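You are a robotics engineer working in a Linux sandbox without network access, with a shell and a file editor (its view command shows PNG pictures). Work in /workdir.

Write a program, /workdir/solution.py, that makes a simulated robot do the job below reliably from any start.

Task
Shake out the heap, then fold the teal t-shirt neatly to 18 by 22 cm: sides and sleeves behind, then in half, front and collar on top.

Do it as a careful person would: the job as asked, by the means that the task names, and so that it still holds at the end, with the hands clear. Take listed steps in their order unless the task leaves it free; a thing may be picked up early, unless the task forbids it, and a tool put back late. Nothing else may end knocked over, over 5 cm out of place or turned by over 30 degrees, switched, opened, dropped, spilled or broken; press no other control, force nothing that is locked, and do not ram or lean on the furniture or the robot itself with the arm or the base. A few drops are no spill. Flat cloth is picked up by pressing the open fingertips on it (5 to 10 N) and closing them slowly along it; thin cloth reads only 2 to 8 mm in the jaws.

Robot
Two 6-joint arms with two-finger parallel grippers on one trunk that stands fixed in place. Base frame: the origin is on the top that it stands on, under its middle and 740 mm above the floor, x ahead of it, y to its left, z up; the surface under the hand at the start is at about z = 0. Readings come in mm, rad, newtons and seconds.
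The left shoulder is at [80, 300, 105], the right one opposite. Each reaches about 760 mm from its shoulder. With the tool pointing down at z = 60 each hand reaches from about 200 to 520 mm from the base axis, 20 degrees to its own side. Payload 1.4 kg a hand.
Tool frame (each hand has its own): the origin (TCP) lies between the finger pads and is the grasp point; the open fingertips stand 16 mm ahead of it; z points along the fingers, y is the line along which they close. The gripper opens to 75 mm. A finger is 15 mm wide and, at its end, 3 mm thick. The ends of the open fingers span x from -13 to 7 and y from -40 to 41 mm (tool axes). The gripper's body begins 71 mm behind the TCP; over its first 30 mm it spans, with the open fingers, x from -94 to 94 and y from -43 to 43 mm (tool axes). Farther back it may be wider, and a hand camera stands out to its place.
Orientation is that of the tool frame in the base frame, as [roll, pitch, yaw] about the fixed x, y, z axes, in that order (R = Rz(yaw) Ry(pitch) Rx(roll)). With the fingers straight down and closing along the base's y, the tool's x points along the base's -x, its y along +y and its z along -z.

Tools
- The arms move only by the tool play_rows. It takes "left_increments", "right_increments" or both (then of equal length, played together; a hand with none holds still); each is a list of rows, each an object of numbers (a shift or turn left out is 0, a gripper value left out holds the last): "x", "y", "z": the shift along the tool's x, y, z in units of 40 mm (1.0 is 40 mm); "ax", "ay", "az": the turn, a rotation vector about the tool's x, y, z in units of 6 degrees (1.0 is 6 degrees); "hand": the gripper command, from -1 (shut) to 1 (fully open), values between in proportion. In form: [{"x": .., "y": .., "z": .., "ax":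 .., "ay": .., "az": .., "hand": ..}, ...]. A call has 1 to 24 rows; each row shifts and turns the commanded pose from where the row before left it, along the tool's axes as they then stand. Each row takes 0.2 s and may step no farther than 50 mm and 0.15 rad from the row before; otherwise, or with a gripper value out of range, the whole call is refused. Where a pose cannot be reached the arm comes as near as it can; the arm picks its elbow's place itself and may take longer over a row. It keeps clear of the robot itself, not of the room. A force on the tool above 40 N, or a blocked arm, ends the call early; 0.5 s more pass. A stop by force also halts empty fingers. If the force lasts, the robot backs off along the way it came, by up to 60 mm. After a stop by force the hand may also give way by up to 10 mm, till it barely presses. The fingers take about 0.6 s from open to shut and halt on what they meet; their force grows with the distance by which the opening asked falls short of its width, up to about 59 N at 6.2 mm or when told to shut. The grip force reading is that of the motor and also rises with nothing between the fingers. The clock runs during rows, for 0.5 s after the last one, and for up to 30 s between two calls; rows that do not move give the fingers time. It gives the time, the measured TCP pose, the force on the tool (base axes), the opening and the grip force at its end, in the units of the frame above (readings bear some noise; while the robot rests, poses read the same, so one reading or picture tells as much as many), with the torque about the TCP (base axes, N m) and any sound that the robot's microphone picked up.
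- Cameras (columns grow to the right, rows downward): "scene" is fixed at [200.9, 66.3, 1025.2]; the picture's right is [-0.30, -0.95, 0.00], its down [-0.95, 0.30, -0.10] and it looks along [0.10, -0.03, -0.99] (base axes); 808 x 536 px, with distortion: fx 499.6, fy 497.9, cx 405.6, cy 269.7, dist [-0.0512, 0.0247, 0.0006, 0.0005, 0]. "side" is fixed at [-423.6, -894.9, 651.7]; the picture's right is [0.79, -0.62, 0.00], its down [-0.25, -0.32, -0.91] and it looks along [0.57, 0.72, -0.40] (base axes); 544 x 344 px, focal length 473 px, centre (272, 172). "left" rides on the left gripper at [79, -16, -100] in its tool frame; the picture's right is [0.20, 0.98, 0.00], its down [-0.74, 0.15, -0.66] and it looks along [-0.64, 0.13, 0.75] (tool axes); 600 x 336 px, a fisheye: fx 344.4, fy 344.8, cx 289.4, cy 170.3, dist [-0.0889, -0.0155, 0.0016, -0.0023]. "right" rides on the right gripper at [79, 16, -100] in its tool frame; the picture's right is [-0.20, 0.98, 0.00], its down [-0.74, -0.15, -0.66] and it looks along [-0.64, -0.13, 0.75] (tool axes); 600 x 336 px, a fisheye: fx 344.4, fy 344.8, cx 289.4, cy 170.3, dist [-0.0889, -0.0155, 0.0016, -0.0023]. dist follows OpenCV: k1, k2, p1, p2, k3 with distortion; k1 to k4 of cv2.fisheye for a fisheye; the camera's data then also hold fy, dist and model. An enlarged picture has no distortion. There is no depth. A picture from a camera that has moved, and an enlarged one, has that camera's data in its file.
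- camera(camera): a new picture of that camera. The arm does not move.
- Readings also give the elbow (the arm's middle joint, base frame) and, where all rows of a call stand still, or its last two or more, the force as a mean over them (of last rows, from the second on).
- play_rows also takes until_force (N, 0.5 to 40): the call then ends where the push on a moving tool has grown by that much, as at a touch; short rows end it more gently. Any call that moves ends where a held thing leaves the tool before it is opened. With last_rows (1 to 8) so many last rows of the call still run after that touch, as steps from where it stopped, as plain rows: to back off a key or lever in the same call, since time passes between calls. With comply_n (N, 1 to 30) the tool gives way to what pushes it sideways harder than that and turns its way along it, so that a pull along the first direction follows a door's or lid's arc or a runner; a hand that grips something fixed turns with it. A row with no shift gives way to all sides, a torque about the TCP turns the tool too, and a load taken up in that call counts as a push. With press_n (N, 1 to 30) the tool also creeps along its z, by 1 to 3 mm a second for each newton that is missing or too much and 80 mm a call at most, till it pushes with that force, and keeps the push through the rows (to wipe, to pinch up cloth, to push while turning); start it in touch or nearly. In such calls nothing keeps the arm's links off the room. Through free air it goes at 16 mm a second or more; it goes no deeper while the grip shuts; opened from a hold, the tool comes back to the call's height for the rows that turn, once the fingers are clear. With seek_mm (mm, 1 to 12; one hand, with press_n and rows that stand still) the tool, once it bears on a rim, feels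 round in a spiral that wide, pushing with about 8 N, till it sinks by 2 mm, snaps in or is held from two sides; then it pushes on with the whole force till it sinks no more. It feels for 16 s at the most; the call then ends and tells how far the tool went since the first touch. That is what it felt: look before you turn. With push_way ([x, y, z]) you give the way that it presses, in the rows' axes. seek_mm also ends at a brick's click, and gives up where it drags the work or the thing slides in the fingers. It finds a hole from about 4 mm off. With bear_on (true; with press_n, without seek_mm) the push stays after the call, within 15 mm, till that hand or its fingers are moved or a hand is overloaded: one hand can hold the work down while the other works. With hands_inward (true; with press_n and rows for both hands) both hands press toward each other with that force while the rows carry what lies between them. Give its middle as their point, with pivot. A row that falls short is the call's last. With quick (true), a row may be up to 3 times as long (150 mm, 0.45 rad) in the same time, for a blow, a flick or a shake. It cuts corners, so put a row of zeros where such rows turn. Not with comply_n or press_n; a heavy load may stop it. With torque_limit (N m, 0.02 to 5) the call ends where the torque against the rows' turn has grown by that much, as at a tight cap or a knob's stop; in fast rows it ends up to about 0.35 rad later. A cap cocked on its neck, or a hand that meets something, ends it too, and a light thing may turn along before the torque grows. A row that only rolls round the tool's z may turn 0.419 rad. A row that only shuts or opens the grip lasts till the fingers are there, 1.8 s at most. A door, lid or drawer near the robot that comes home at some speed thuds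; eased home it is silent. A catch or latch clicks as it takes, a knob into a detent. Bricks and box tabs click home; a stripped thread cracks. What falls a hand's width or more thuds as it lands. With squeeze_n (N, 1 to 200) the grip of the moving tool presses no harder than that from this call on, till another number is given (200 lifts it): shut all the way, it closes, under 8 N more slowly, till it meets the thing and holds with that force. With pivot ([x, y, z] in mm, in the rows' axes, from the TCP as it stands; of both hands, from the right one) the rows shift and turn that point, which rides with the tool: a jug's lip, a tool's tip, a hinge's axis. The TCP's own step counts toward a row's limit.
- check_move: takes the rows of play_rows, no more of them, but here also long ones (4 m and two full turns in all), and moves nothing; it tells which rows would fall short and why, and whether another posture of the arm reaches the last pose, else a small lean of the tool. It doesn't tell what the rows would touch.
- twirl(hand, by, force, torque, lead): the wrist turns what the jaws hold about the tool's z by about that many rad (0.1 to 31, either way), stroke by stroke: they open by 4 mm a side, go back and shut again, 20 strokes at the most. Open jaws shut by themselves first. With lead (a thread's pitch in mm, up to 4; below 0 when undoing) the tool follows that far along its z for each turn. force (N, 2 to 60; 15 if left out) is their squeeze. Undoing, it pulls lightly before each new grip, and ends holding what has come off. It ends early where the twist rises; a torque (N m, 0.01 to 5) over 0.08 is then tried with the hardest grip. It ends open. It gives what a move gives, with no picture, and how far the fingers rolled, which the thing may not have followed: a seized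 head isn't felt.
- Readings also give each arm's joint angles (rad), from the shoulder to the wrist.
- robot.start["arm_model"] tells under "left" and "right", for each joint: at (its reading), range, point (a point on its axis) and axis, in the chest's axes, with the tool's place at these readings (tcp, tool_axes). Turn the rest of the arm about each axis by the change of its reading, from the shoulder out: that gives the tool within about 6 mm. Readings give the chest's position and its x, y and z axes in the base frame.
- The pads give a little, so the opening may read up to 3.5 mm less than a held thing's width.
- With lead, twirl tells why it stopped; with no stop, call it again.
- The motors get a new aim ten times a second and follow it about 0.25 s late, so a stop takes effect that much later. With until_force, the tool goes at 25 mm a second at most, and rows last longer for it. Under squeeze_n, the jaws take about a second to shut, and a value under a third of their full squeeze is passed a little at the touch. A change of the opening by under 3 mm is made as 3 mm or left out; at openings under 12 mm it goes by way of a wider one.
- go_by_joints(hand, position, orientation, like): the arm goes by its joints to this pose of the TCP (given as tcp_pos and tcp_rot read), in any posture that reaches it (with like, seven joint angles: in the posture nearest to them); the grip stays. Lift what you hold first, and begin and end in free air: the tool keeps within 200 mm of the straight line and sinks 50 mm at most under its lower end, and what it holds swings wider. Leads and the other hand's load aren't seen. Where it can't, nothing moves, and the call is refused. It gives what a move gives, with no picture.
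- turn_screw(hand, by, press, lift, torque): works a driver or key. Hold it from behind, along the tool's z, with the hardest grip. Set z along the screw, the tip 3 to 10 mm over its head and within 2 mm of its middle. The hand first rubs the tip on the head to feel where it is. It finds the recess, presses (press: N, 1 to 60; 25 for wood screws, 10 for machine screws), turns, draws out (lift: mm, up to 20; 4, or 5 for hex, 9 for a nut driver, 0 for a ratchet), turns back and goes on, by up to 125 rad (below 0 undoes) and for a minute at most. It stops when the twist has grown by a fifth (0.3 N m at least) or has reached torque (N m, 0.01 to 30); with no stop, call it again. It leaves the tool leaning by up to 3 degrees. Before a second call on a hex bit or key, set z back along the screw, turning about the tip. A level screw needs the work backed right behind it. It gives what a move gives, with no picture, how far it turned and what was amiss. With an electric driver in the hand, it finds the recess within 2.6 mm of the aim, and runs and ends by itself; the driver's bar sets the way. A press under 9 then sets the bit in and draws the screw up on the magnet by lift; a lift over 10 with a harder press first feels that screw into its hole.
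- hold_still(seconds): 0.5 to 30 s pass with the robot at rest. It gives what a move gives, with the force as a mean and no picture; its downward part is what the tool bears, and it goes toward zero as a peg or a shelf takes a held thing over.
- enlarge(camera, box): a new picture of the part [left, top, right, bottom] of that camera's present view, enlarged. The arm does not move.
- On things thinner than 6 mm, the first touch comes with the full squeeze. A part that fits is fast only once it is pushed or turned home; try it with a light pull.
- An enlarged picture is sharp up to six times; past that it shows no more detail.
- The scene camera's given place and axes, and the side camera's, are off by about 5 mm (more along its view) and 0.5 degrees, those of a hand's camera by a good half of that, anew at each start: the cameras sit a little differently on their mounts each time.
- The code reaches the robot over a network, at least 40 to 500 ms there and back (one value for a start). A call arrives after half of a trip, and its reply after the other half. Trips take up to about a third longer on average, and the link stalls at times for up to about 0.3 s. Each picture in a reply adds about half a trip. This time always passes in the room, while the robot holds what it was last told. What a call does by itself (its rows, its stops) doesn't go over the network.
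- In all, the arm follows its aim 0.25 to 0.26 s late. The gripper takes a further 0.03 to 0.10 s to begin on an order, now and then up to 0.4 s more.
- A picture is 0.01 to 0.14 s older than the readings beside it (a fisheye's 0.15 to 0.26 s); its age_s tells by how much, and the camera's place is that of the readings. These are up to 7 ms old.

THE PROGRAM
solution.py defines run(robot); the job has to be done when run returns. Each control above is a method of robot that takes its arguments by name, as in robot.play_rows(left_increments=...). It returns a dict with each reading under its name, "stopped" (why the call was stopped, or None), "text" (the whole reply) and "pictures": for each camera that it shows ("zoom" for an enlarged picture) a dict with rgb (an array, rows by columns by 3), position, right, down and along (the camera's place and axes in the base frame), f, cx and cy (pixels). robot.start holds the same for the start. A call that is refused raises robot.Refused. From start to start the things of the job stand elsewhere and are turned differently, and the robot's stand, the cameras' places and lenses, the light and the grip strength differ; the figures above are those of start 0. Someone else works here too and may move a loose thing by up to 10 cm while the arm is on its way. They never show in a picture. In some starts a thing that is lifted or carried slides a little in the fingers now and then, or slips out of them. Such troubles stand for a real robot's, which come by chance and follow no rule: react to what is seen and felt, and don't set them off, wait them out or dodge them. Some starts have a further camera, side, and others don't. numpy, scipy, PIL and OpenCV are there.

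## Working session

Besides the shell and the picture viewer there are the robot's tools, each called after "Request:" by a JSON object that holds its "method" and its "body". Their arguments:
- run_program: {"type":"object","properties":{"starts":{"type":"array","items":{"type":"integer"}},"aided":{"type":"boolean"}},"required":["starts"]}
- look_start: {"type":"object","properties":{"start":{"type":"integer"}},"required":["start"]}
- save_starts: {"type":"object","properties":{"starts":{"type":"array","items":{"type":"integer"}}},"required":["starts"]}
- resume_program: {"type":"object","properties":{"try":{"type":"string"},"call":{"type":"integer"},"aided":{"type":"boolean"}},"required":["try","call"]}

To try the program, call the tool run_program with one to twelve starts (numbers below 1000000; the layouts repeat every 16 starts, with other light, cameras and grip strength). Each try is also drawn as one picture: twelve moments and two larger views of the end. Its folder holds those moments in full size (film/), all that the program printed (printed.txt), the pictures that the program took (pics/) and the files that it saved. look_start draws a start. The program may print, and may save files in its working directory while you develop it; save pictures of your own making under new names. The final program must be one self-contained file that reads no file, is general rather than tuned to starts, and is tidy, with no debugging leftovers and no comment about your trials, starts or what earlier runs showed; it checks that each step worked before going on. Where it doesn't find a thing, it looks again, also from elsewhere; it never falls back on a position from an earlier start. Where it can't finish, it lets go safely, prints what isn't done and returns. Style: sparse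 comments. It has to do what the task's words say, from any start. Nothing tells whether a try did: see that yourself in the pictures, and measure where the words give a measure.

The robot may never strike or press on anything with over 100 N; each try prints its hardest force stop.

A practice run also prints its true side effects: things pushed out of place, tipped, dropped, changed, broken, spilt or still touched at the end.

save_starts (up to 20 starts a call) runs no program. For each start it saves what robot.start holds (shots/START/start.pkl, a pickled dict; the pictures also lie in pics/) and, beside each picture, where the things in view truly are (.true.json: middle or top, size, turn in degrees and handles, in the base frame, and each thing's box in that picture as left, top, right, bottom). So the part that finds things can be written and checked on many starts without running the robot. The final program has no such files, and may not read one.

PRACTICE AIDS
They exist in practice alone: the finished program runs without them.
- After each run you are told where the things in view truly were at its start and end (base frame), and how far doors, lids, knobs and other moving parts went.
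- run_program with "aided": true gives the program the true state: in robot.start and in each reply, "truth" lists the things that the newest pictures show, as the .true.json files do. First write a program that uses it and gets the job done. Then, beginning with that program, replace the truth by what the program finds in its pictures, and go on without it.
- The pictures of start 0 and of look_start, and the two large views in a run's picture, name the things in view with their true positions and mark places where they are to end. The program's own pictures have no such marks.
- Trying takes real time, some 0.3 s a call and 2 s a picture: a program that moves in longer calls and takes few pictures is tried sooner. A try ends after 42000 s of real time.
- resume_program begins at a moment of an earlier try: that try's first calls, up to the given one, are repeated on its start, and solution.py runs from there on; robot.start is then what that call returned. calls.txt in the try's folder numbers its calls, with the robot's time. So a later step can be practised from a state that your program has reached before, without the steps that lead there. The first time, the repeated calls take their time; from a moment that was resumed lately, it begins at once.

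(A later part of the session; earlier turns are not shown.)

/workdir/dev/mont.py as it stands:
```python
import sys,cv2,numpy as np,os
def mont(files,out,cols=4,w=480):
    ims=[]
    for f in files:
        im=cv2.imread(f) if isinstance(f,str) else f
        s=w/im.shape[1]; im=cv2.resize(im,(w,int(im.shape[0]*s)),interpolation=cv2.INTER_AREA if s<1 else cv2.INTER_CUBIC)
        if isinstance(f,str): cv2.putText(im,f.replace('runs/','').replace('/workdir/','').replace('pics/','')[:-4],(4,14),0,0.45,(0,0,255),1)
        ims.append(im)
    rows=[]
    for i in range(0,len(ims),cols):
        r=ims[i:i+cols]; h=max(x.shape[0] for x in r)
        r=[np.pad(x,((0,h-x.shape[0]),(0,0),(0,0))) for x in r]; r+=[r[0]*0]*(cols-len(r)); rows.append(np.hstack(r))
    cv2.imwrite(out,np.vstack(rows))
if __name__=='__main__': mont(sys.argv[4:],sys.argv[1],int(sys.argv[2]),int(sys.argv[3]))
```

View /tmp/m.png

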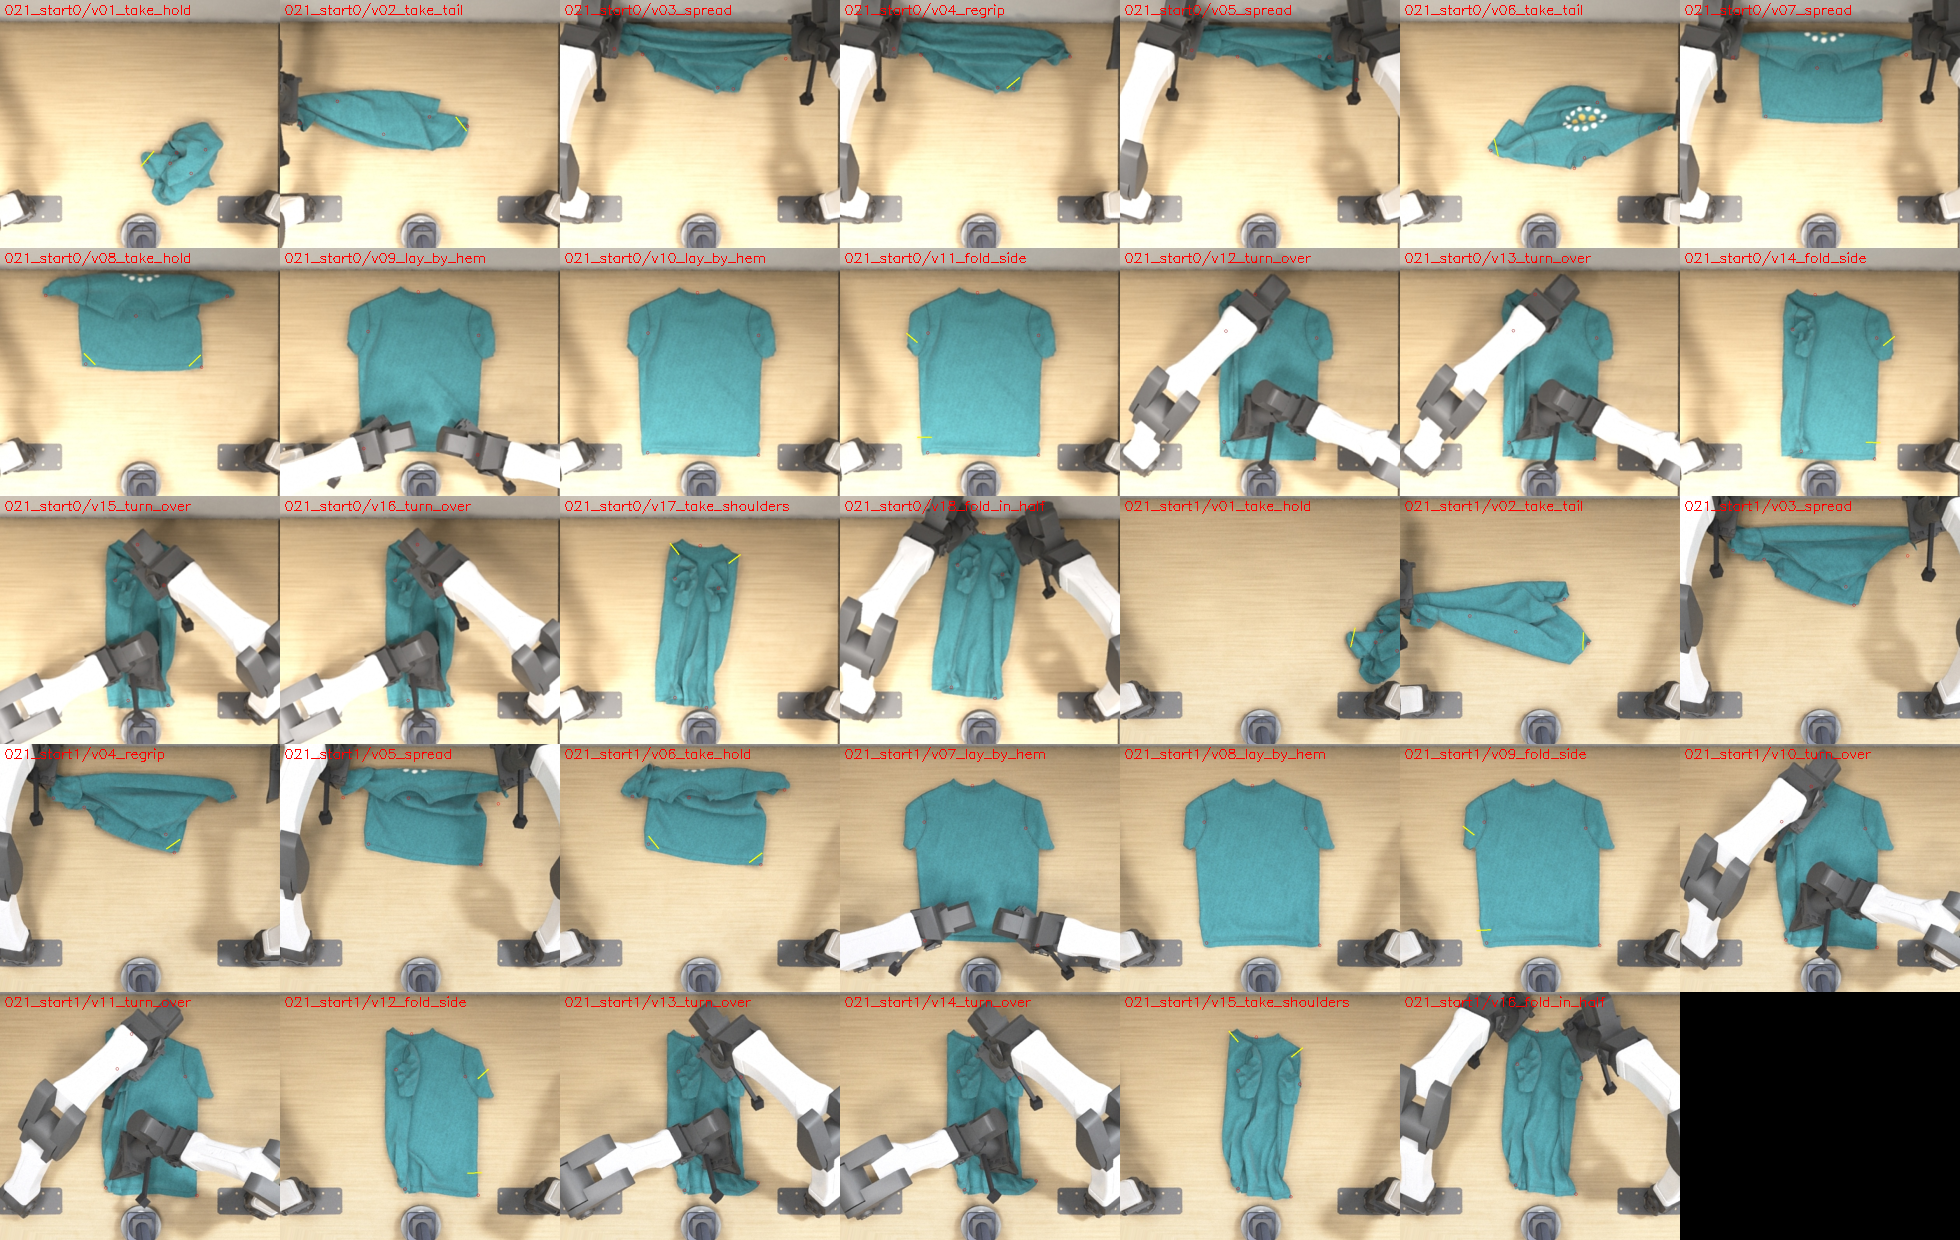

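```bash
cd /workdir; for s in 12 14; do echo "=== $s"; cut -c1-190 runs/021_start$s/log.txt | sed -n '/fold_side area/,$p' | sed 's/np.float64//g' | grep -v -E '^  File|^    (try|~|job|self|raise)'; done; ls runs/021_start{6,9,12,14}/*.pkl | xargs -n1 basename | tr '\n' ' '; sed -n '/take_shoulders area/,$p' runs/021_start1/log.txt | cut -c1-200 | head -14
```

```text
=== 12
#40    v09_fold_side area 133301 print 0 open 0.9 top 38.0 [[92, -158, 2], [82, 149, 8], [391, 199, 5], [392, -167, 1], [495, 0, 2]]
frame [83.91  0.11] [ 1. -0.] 424.07816660855286
    pinch left [383.04 216.  ] closing 49 fingers [ 0.16 -0.14 -0.98]
    pinch right [128.95 146.  ] closing 90 fingers [-0.29  0.   -0.96]
#43 [96.1|2104] grasp l [377 221  59] e[-6  5 -1] F[-1  1  0] o35.8 f0 t0 | r [130 148  60] e[1 2 0] F[-2 -6 -2] o36.0 f0 t3
#45 [98.3|2128] grasp l [386 217   4] e[ 2  1 11] F[-1  0  7] o35.8 f0 t1 | r [128 151  13] e[-1  5 20] F[4 6 8] o36.0 f0 t1
#46 [104.3|2283] grasp l [385 215   3] e[ 2 -1 10] F[-1  1  7] o2.0 f51 t-0 | r [126 145  14] e[-3 -1 21] F[ 0 -2  5] o3.9 f7 t1
#47 [107.0|2352] turn_over l [380  17  29] e[-3  3  4] F[-4  3 -1] o2.0 f51 t5 | r [130  81  26] e[1 8 6] F[0 1 1] o3.6 f6 t44
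#48    v10_turn_over area 56446 print 0 open 0.69 top 39.0 [[91, -160, 2], [98, 108, 20], [394, 33, 15], [391, -167, 1], [492, 7, 2]]
excess {'left': (5.156051089432781), 'right': (15.974406506186547)}
#49 [109.2|2433] turn_over l [382   6  29] e[-1  0  4] F[-2  3  0] o2.0 f51 t5 | r [130  55  25] e[2 9 5] F[1 3 0] o3.6 f6 t44
#50    v11_turn_over area 54217 print 0 open 0.67 top 38.0 [[90, -162, 2], [98, 82, 20], [395, 26, 17], [391, -167, 1], [492, 7, 2]]
excess {'left': (4.860349429651237), 'right': (-23.437765721949507)}
#51 [111.0|2491] turn_over l [381  -3  28] e[-2  0  3] F[-2  3 -1] o2.0 f51 t5 | r [130  55  25] e[2 9 5] F[1 3 0] o3.6 f6 t44
#52    v12_turn_over area 52558 print 0 open 0.67 top 38.0 [[90, -162, 2], [98, 82, 20], [395, 18, 17], [391, -167, 1], [493, 7, 2]]
excess {'left': (-2.725632594046939), 'right': (-23.422736390345243)}
#53 [115.7|2592] turn_over l [290 413 166] e[0 3 1] F[-3 -1 -2] o75.0 f0 t0 | r [ 290 -407  161] e[ 0  3 -4] F[-3  2 -2] o74.9 f0 t0
#54    v13_fold_side area 94117 print 0 open 0.64 top 34.0 [[81, -177, 2], [96, 43, 9], [386, 10, 17], [391, -167, 1], [485, 12, 2]]
frame [ 79.   -68.87] [0.98 0.22] 432.4224235528624
    pinch right [ 415.98 -168.12] closing 144 fingers [ 0.12  0.17 -0.98]
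    pinch left [ 146.71 -166.12] closing 103 fingers [-0.29 -0.06 -0.96]
#57 [120.2|2607] grasp l [ 147 -166   66] e[0 0 6] F[-2  5 -2] o36.0 f0 t-3 | r [ 411 -171   62] e[-5 -3  2] F[0 0 1] o35.9 f0 t-0
#59 [122.4|2636] grasp l [ 145 -169   12] e[-2 -3 19] F[ 2 -3  6] o36.0 f0 t-1 | r [ 418 -167    7] e[ 2  1 14] F[0 0 8] o35.9 f0 t-1
#60 [124.3|2695] grasp l [ 142 -167   12] e[-5 -1 19] F[-1  0  5] o3.1 f52 t-1 | r [ 417 -167    6] e[ 1  1 13] F[0 0 5] o2.3 f51 t-1
#61 [127.1|2775] turn_over l [ 146 -175   24] e[  0 -15  23] F[ 0 -1  4] o3.0 f51 t-47 | r [388 -67  28] e[-4 -3  3] F[-1 -2  0] o2.3 f51 t-5
#62    v14_turn_over area 45055 print 0 open 0.55 top 50.0 [[90, -199, 5], [92, 44, 9], [383, 7, 17], [396, -93, 20], [483, 12, 2]]
excess {'right': (-0.3507733262732202), 'left': (-0.3507733262732202)}
   ! ["left hand out of reach, approached as far as the arm can: row 1 (row 1: the arm can't take that pose from this posture; short by 0.0 mm and 0.087 rad)"]
#63 [129.6|2843] turn_over l [ 146 -178   30] e[0 0 0] F[0 0 1] o22.0 f0 t-48 | r [390 -64  28] e[-2 -1  3] F[-2 -1  0] o22.4 f0 t-5
Traceback (most recent call last):
<run_path>.Setback: a move ended early: left hand out of reach, approached as far as the arm can: row 1

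=== 14
#66    v14_fold_side area 132229 print 0 open 0.89 top 28.0 [[66, -146, 2], [84, 161, 11], [405, 159, 1], [367, -119, 1], [490, 3, 2]]
frame [74.38 11.95] [ 1.   -0.03] 429.4091954522759
    pinch left [383.79 192.84] closing 47 fingers [ 0.15 -0.14 -0.98]
    pinch right [123.24 154.23] closing 88 fingers [-0.29  0.01 -0.96]
#69 [147.7|3826] grasp l [382 197  60] e[-2  5  0] F[-4  2 -1] o35.8 f0 t0 | r [125 152  60] e[ 2 -2  0] F[-2 -6 -1] o35.8 f0 t3
#71 [149.4|3840] grasp l [388 194   5] e[ 4  1 12] F[0 2 9] o35.8 f0 t1 | r [122 155  13] e[-2  1 20] F[4 4 9] o35.8 f0 t1
#72 [150.6|3858] grasp l [386 190   5] e[ 2 -3 12] F[ 0 -1  8] o2.2 f60 t-0 | r [121 155  12] e[-2  1 19] F[1 0 7] o0.0 f46 t1
setback: the right hand holds no cloth
#73 [154.3|3894] let_go l [291 408 165] e[ 1 -2  0] F[-3 -2 -1] o74.9 f0 t-0 | r [ 289 -404  165] e[-1  6  0] F[-1  1 -1] o74.9 f0 t0
#74    v15_fold_side area 133454 print 0 open 0.9 top 27.0 [[60, -139, 5], [76, 171, 3], [401, 159, 1], [366, -118, 1], [489, 4, 2]]
frame [69.66 18.61] [ 1.   -0.04] 433.63294381877495
    pinch left [385.2 182.7] closing 47 fingers [ 0.15 -0.14 -0.98]
    pinch right [120.32 157.34] closing 88 fingers [-0.29  0.01 -0.96]
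#77 [157.9|3904] grasp l [382 188  62] e[-3  5  2] F[-2  1  0] o35.8 f0 t0 | r [125 152  63] e[ 4 -5  3] F[-3 -7 -2] o35.8 f0 t2
#79 [159.6|3919] grasp l [388 185   6] e[ 3  3 13] F[0 0 7] o35.8 f0 t1 | r [121 158  13] e[ 1  1 20] F[2 0 7] o35.8 f0 t2
#80 [160.7|3942] grasp l [386 182   6] e[ 1 -1 13] F[0 0 8] o2.6 f61 t-0 | r [118 157  12] e[-2 -1 19] F[2 1 6] o1.9 f60 t1
#81 [163.3|3992] turn_over l [376  60  26] e[-4  4  1] F[-1  3  0] o2.6 f60 t5 | r [117  90  17] e[-1  0 -3] F[ 1  2 -1] o1.6 f60 t42
#82    v16_turn_over area 73221 print 0 open 0.74 top 46.0 [[53, -131, 7], [70, 110, 25], [401, 60, 14], [360, -113, 1], [485, 8, 2]]
excess {'left': (-0.8172694181390554), 'right': (23.783964263612507)}
#83 [164.9|4026] turn_over l [376  60  26] e[-4  4  1] F[-2  2  0] o2.6 f60 t5 | r [117  52  19] e[ 1  2 -1] F[1 2 0] o1.6 f60 t42
#84    v17_turn_over area 73882 print 0 open 0.72 top 46.0 [[53, -132, 7], [68, 70, 26], [401, 60, 14], [360, -113, 1], [485, 8, 2]]
excess {'left': (1.3740352241966063), 'right': (5.584816388820796)}
#85 [166.3|4054] turn_over l [378  57  26] e[-2  3  1] F[-2  2  0] o2.6 f60 t5 | r [117  43  19] e[ 1  2 -1] F[ 2  2 -1] o1.6 f60 t42
#86    v18_turn_over area 73541 print 0 open 0.71 top 47.0 [[53, -132, 7], [69, 61, 26], [403, 57, 15], [360, -113, 1], [485, 7, 2]]
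excess {'left': (-1.7605617132761164), 'right': (1.4461424771307376)}
#87 [170.2|4113] turn_over l [291 412 165] e[1 2 0] F[-2  0 -2] o74.6 f0 t0 | r [ 290 -406  166] e[0 4 1] F[-2  1 -2] o74.9 f0 t0
#88    v19_fold_side area 103786 print 0 open 0.71 top 40.0 [[53, -131, 7], [71, 53, 15], [404, 51, 16], [360, -113, 1], [485, 7, 2]]
frame [63.97 27.57] [ 1.   -0.05] 433.01611602779263
    pinch right [ 362.45 -160.49] closing 128 fingers [ 0.16  0.13 -0.98]
    pinch left [ 101.18 -120.58] closing 87 fingers [-0.29  0.02 -0.96]
#91 [173.8|4122] grasp l [ 102 -118   59] e[ 1  3 -1] F[-1  5 -1] o35.5 f0 t-0 | r [ 356 -164   59] e[-6 -4 -1] F[-4 -2 -1] o35.8 f0 t-0
#93 [175.5|4135] grasp l [ 100 -123   11] e[-1 -2 18] F[ 2 -1  6] o35.5 f0 t-1 | r [ 364 -159    3] e[ 2  1 10] F[-1 -1  8] o35.8 f0 t-0
#94 [177.3|4176] grasp l [  99 -126   11] e[-2 -5 18] F[ 0 -2  6] o2.9 f60 t-2 | r [ 364 -155    3] e[ 1  6 10] F[-1  0  7] o4.2 f60 t1
#95 [179.8|4237] turn_over l [107 -54  22] e[ 2 -7  2] F[ 1 -2  1] o2.9 f60 t-44 | r [364 -53  28] e[-4 -4  3] F[-4 -4 -1] o3.8 f60 t-5
#96    v20_turn_over area 34123 print 0 open 0.48 top 60.0 [[66, -63, 22], [70, 41, 15], [403, 48, 16], [377, -55, 16], [483, 4, 2]]
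excess {'right': (-5.158978247069049), 'left': (-26.443470722997056)}
#97 [184.1|4302] turn_over l [290 408 165] e[ 0 -2  0] F[-3 -2 -3] o74.6 f0 t-0 | r [ 287 -411  165] e[-3 -1  0] F[-1  2 -2] o74.9 f0 t-1
#98    v21_take_shoulders area 65379 print 0 open 0.46 top 40.0 [[61, -25, 7], [75, 73, 15], [404, 48, 16], [365, -39, 22], [480, -3, 2]]
strip [68.59 67.56] [ 0.99 -0.17] 427.63901667187315 [array([70.81, 85.59]), array([68.8 , 85.53])]
    pinch left [477.83  73.62] closing 35 fingers [ 0.32 -0.44 -0.84]
    pinch right [453.29 -69.29] closing 125 fingers [ 0.44  0.32 -0.84]
#100 [187.0|4310] grasp l [475  75  61] e[-3  2  1] F[-2  2  0] o35.8 f0 t0 | r [449 -73  60] e[-4 -4  0] F[-2 -1 -1] o35.8 f0 t-0
#102 [188.7|4325] grasp l [485  67  14] e[ 7 -7 21] F[-1  1  6] o35.8 f0 t1 | r [457 -68   1] e[3 2 8] F[-1  0  2] o35.8 f0 t-0
#103 [194.4|4442] grasp l [484  64  15] e[  7 -10  22] F[-1  0  5] o1.9 f60 t1 | r [457 -66   1] e[4 3 8] F[-1 -1  2] o3.2 f25 t-0
#104 [195.7|4487] fold_in_half l [497  59  17] e[-5 -2  3] F[-4  1 -1] o1.9 f60 t-1 | r [472 -68  14] e[-3  2  0] F[-5 -1 -1] o3.2 f25 t-0
#105    v22_fold_in_half area 66344 print 0 open 0.48 top 40.0 [[80, -32, 10], [95, 88, 16], [427, 47, 16], [385, -41, 23], [500, -10, 2]]
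hem [85.57 64.69]
    ? arms apart (5, 'row', 19, 'balls', 2, 2)
plan refused left hand would fall short: row 10, 11, 12, 13, 14 (row 10: the arm would meet the robot's body; short by 5.0 mm and 0.052 rad; another posture of the arm reaches the last pose)
    ? arms apart (2, 'row', 19, 'balls', 2, 2)
plan refused left hand would fall short: row 9, 10, 11, 12, 13 (row 9: the arm would meet the robot's body; short by 9.0 mm and 0.035 rad; another posture of the arm reaches the last pose)
    ? arms apart (8, 'row', 19, 'balls', 2, 2)
plan refused left hand would fall short: row 9, 10, 11, 12, 13 (row 9: the arm would meet the robot's body; short by 7.0 mm and 0.052 rad; another posture of the arm reaches the last pose)
Traceback (most recent call last):
<run_path>.Setback: the fold is out of reach

v01_take_hold.pkl v02_take_tail.pkl v03_spread.pkl v04_regrip.pkl v05_spread.pkl v06_take_hold.pkl v07_lay_by_hem.pkl v08_lay_by_hem.pkl v09_fold_side.pkl v10_turn_over.pkl v11_turn_over.pkl v12_turn_over.pkl v13_fold_side.pkl v14_turn_over.pkl v01_take_hold.pkl v02_take_tail.pkl v03_spread.pkl v04_regrip.pkl v05_spread.pkl v06_take_hold.pkl v07_take_tail.pkl v08_spread.pkl v09_regrip.pkl v10_spread.pkl v11_take_hold.pkl v12_lay_by_hem.pkl v13_lay_by_hem.pkl v14_fold_side.pkl v15_fold_side.pkl v16_turn_over.pkl v17_turn_over.pkl v18_turn_over.pkl v19_fold_side.pkl v20_turn_over.pkl v21_take_shoulders.pkl v22_fold_in_half.pkl v01_take_hold.pkl v02_take_tail.pkl v03_take_tail.pkl v04_spread.pkl v05_take_tail.pkl v06_spread.pkl v07_regrip.pkl v08_spread.pkl v09_take_hold.pkl v10_lay_by_hem.pkl v11_lay_by_hem.pkl v12_fold_side.pkl v13_turn_over.pkl v14_fold_side.pkl v01_take_hold.pkl v02_take_tail.pkl v03_spread.pkl v04_regrip.pkl v05_spread.pkl v06_take_hold.pkl v07_lay_by_hem.pkl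 v08_lay_by_hem.pkl v09_fold_side.pkl v10_turn_over.pkl v11_turn_over.pkl v12_turn_over.pkl v13_fold_side.pkl v14_fold_side.pkl v15_fold_side.pkl #64    v15_take_shoulders area 69356 print 0 open 0.48 top 42.0 [[71, -80, 8], [92, 56, 21], [396, 56, 11], [362, -103, 19], [483, 9, 2]]
strip [77.22 19.56] [ 1.   -0.09] 417.0913673421543 [array([80.22, 94.63]), array([72.27, 96.09])]
    pinch left [484.95  68.23] closing 40 fingers [ 0.35 -0.42 -0.84]
    pinch right [444.23 -95.31] closing 130 fingers [ 0.42  0.35 -0.84]
#66 [131.0|2772] grasp l [485  74  58] e[ 0  6 -2] F[-2  3  0] o35.9 f0 t0 | r [439 -97  61] e[-6 -2  1] F[-3 -2 -1] o35.9 f0 t-0
#68 [133.1|2790] grasp l [495  67  13] e[10 -2 20] F[-1  1  4] o35.9 f0 t1 | r [452 -91   8] e[ 8  4 15] F[-2 -1  4] o35.9 f0 t-0
#69 [134.4|2823] grasp l [494  64  13] e[ 9 -4 20] F[-1  0  6] o1.1 f60 t0 | r [452 -90   8] e[ 8  5 15] F[ 1 -1  3] o2.1 f60 t-0
#70 [135.9|2864] fold_in_half l [500  63  17] e[-2  0  3] F[-5  2  0] o1.1 f60 t-1 | r [457 -90  15] e[-3  1  1] F[-5 -1 -1] o2.1 f60 t-0
#71    v16_fold_in_half area 72539 print 0 open 0.51 top 42.0 [[78, -93, 9], [101, 62, 22], [413, 58, 12], [378, -107, 20], [498, 7, 2]]
hem [85.15 18.84]
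plan refused left hand would fall short: row 11, 12, 13 (row 11: the arm would meet the robot's body; short by 51.0 mm and 0.349 rad; another posture of the arm reaches the last pose)
   ! ['stopped in row 3 (left hand): the held thing left the tool; the commanded pose is now the measured one']
#74 [139.2|2936] turn_over l [462  67  58] e[0 0 0] F[ 0  0 -1] o0.0 f46 t1 | r [420 -84  59] e[0 0 0] F[0 0 0] o2.1 f60 t-1
Traceback (most recent call last):
```

```bash
cd /workdir; R=runs/021_start; python3 dev/top.py /tmp/m.png 4 ${R}0/v{11,14,17}*.pkl ${R}6/v14*.pkl ${R}1/v{09,12,15}*.pkl ${R}9/v13*.pkl $(ls ${R}12/v*fold_side.pkl | head -2) ${R}9/v15*.pkl $(ls ${R}14/v*take_sh*.pkl | head -1)
```

```text
(no output)
```

View /tmp/m.png

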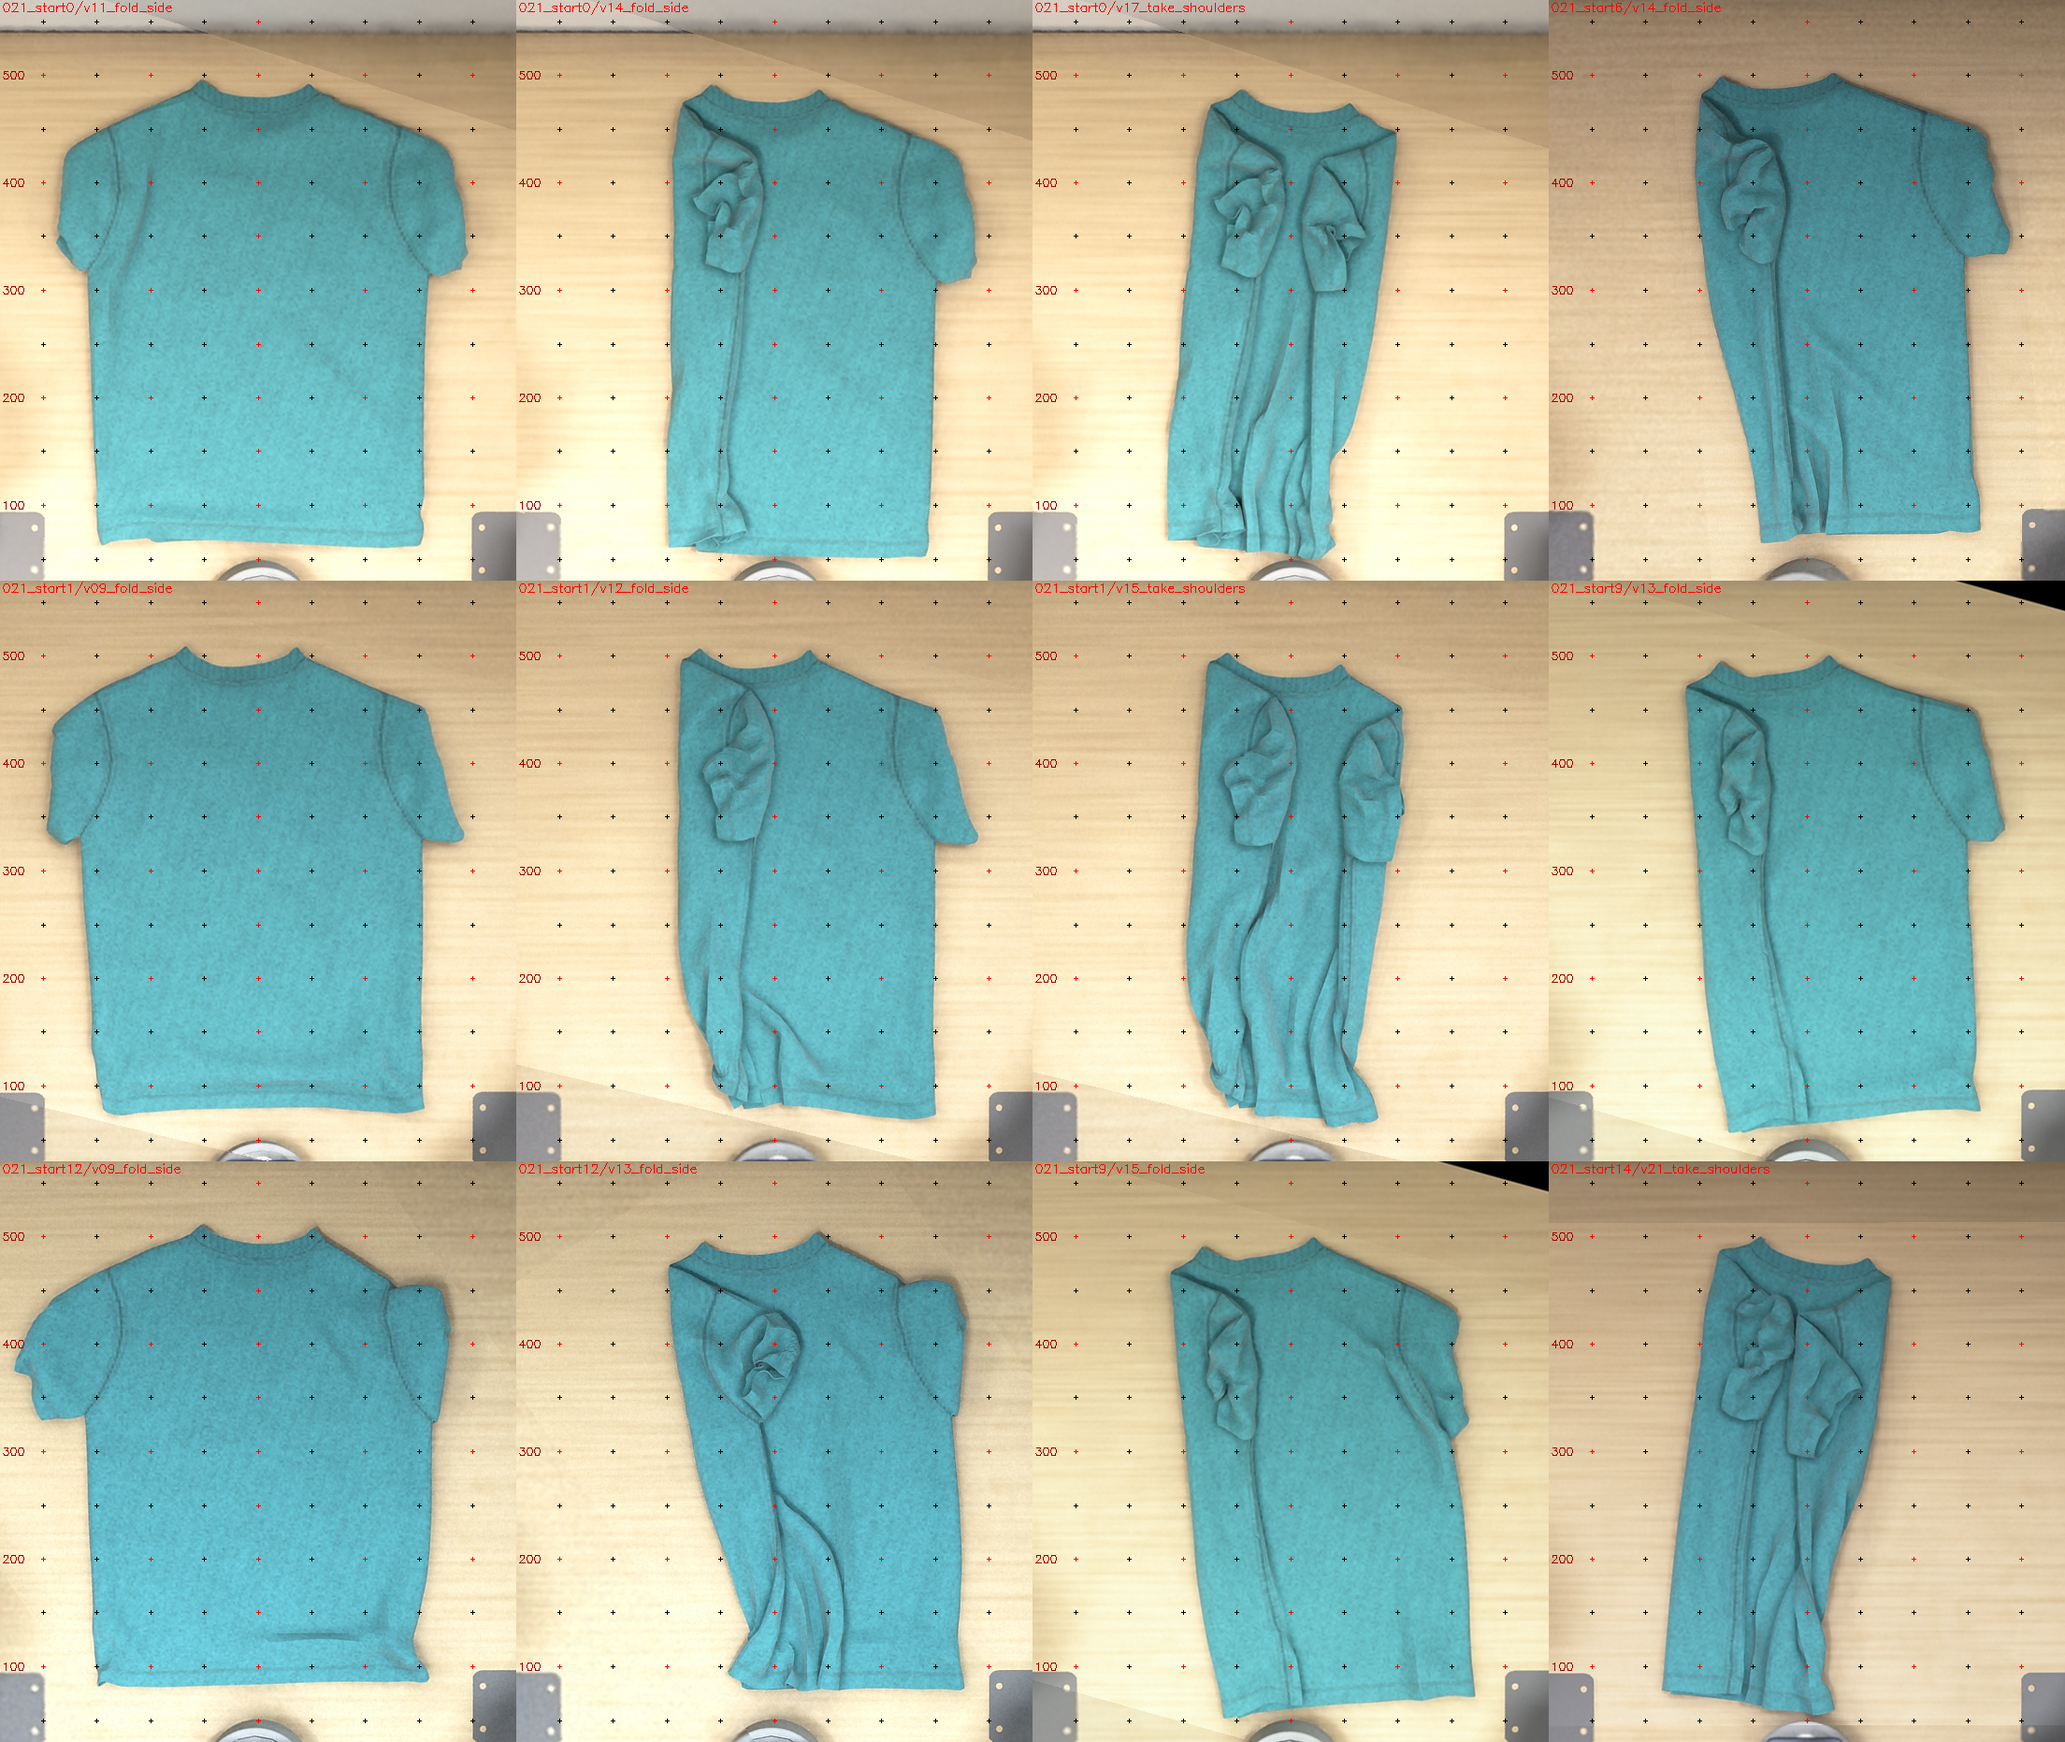

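```bash
cd /workdir; R=runs/021_start; python3 dev/mont.py /tmp/m.png 8 250 ${R}5/v*.jpg ${R}2/v*.jpg ${R}14/v0*.jpg ${R}14/v1[01]*.jpg ${R}6/v0*.jpg; for s in 5 2; do echo "== $s"; grep -E 'v[0-9][0-9]_|setback|flat|!' ${R}$s/log.txt | cut -c1-190; done
```

```text
== 5
#2    v01_take_hold area 25439 print 0 open 0.19 top 97.0 [[129, -137, 2], [125, -77, 1], [96, -23, 1], [201, -137, 1], [156, -78, 61]]
#9    v02_take_tail area 58169 print 0 open 0.4 top 127.0 [[293, -110, 2], [237, 78, 2], [285, 313, 86], [291, 21, 1], [288, 241, 2]]
#17    v03_spread area 46377 print 0 open 0.32 top 92.0 [[472, -227, 56], [352, -21, 7], [471, 225, 51], [335, -67, 1], [455, 153, 2]]
#19    v04_regrip area 50924 print 0 open 0.36 top 92.0 [[456, -226, 2], [352, -21, 7], [471, 225, 51], [336, -68, 1], [454, 156, 2]]
#26    v05_spread area 35198 print 0 open 0.26 top 92.0 [[351, -213, 3], [457, -152, 39], [473, 174, 54], [452, -181, 46], [453, 58, 13]]
#30    v06_take_tail area 47581 print 18 open 0.34 top 115.0 [[250, -72, 2], [344, 112, 2], [332, 128, 12], [269, -305, 98], [252, -91, 28]]
#36    v07_spread area 48424 print 0 open 0.3 top 101.0 [[366, 46, 2], [455, 210, 59], [441, 211, 61], [448, -210, 45], [439, 34, 25]]
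#38    v08_regrip area 51847 print 0 open 0.36 top 64.0 [[364, 44, 2], [516, 224, 2], [525, 245, 10], [448, -210, 45], [440, 29, 21]]
#46    v09_spread area 54893 print 840 open 0.42 top 82.0 [[462, 161, 59], [393, 173, 4], [273, 30, 1], [449, -166, 40], [410, -44, 2]]
#48    v10_regrip area 57801 print 383 open 0.45 top 59.0 [[463, 146, 17], [394, 172, 4], [273, 30, 1], [449, -167, 41], [408, -44, 2]]
#57    v11_spread area 47950 print 181 open 0.35 top 75.0 [[390, -20, 1], [349, 169, 4], [446, 180, 46], [449, -176, 46], [414, 16, 12]]
#61    v12_take_tail area 42872 print 0 open 0.33 top 114.0 [[229, 61, 12], [267, 198, 7], [263, 311, 96], [390, -10, 14], [213, 124, 15]]
#67    v13_take_tail area 35435 print 324 open 0.28 top 121.0 [[338, -144, 2], [334, 83, 3], [275, 90, 16], [280, -306, 112], [233, -119, 17]]
#75    v14_spread area 75775 print 5379 open 0.51 top 80.0 [[434, 47, 2], [468, 232, 64], [254, 103, 1], [455, -235, 64], [347, -139, 2]]
#77    v15_regrip area 77676 print 5602 open 0.53 top 80.0 [[434, 45, 2], [457, 242, 7], [255, 104, 1], [456, -235, 64], [347, -139, 2]]
#85    v16_spread area 76212 print 0 open 0.52 top 83.0 [[301, -126, 2], [299, 166, 8], [451, 224, 52], [456, -223, 68], [435, -1, 6]]
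#87    v17_take_hold area 80259 print 0 open 0.55 top 34.0 [[301, -126, 2], [299, 166, 8], [477, 240, 8], [498, -241, 12], [435, 0, 7]]
== 2
#2    v01_take_hold area 26371 print 1 open 0.19 top 97.0 [[201, 117, 2], [168, 66, 1], [158, 7, 1], [144, 161, 1], [144, 86, 61]]
#9    v02_take_tail area 44531 print 98 open 0.32 top 136.0 [[314, -94, 2], [294, 19, 21], [284, 299, 95], [239, -29, 3], [298, 215, 13]]
#17    v03_spread area 56472 print 8 open 0.38 top 99.0 [[438, -239, 50], [309, -10, 6], [438, 219, 57], [285, -51, 1], [345, 169, 2]]
#19    v04_regrip area 3121 print 19 open 0.09 top 99.0 [[378, 164, -391], [478, 205, -246], [439, 221, 54], [375, 169, -306], [405, 144, -49]]
#21    v05_regrip area 1824 print 0 open 0.09 top 99.0 [[388, 249, -396], [482, 255, -245], [439, 221, 54], [386, 208, -312], [402, 157, -58]]
setback: the place to pinch is out of reach
#25    v06_take_tail area 42532 print 173 open 0.3 top 136.0 [[331, -97, 27], [234, 15, 28], [285, 300, 96], [253, -27, 1], [279, 217, 3]]
#32    v07_spread area 57562 print 359 open 0.38 top 100.0 [[424, -237, 81], [298, -28, 11], [442, 212, 61], [235, -46, 1], [362, 173, 2]]
#34    v08_regrip area 3095 print 0 open 0.11 top 100.0 [[429, 227, -397], [448, 247, -249], [442, 214, 57], [415, 142, -304], [404, 145, -50]]
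#36    v09_regrip area 2748 print 0 open 0.09 top 100.0 [[396, 209, -396], [443, 229, -250], [442, 214, 57], [403, 171, -307], [398, 157, -57]]
setback: the place to pinch is out of reach
#40    v10_take_tail area 41727 print 153 open 0.3 top 134.0 [[304, -107, 15], [278, 8, 24], [286, 299, 95], [248, -20, 8], [280, 214, 2]]
#47    v11_spread area 55432 print 1111 open 0.35 top 99.0 [[447, -222, 59], [335, -46, 21], [443, 209, 59], [318, -72, 5], [363, 157, 5]]
#49    v12_regrip area 3872 print 0 open 0.12 top 98.0 [[404, 119, -385], [445, 169, -248], [444, 213, 56], [412, 68, -285], [398, 125, -37]]
#51    v13_regrip area 2921 print 0 open 0.09 top 98.0 [[401, 183, -394], [447, 209, -251], [444, 213, 56], [416, 146, -308], [391, 150, -55]]
setback: the place to pinch is out of reach
#55    v14_take_tail area 48159 print 498 open 0.35 top 136.0 [[314, -111, 12], [274, 19, 16], [288, 302, 97], [274, -26, 1], [304, 226, 8]]
#62    v15_spread area 58363 print 2226 open 0.39 top 98.0 [[439, -228, 63], [336, -26, 6], [444, 215, 57], [275, -60, 1], [362, 178, 2]]
#64    v16_regrip area 6987 print 0 open 0.11 top 97.0 [[418, 162, -393], [428, 228, -256], [444, 215, 56], [406, 101, -294], [459, 157, -51]]
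#66    v17_regrip area 2911 print 0 open 0.08 top 97.0 [[418, 207, -396], [405, 255, -253], [444, 215, 56], [400, 170, -309], [438, 149, -56]]
setback: the place to pinch is out of reach
#70    v18_take_tail area 46185 print 445 open 0.33 top 135.0 [[289, -112, 14], [320, 15, 12], [285, 300, 93], [269, -22, 4], [291, 220, 6]]
#78    v19_spread area 58381 print 6161 open 0.39 top 98.0 [[433, -239, 63], [368, -25, 1], [447, 223, 55], [282, -59, 1], [363, 178, 7]]
#80    v20_regrip area 4701 print 0 open 0.11 top 97.0 [[441, 62, -369], [436, 226, -256], [447, 226, 54], [387, 181, -313], [395, 152, -57]]
#82    v21_regrip area 2716 print 3 open 0.1 top 97.0 [[465, 162, -393], [432, 270, -254], [447, 226, 54], [394, 222, -316], [399, 165, -63]]
setback: the place to pinch is out of reach
#86    v22_take_tail area 47420 print 567 open 0.33 top 134.0 [[242, -127, 6], [269, 25, 19], [286, 305, 90], [264, -28, 13], [212, 210, 2]]
setback: the right hand holds no cloth
#92    v23_take_tail area 48609 print 525 open 0.34 top 135.0 [[245, -126, 7], [265, 25, 18], [288, 304, 90], [261, -33, 10], [212, 208, 2]]
setback: the right hand holds no cloth
#98    v24_take_tail area 50482 print 358 open 0.36 top 134.0 [[275, -116, 7], [266, 28, 18], [288, 304, 90], [270, -26, 10], [204, 213, 2]]
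#105    v25_spread area 63282 print 3718 open 0.43 top 96.0 [[448, -228, 52], [366, -29, 2], [446, 222, 52], [240, -40, 5], [344, 182, 2]]
#107    v26_regrip area 5677 print 112 open 0.13 top 97.0 [[450, 68, -368], [399, 214, -255], [446, 222, 52], [390, 95, -292], [406, 124, -39]]
#109    v27_regrip area 3743 print 0 open 0.09 top 96.0 [[450, 157, -391], [376, 222, -252], [446, 222, 52], [398, 167, -310], [411, 147, -57]]
setback: the place to pinch is out of reach
```

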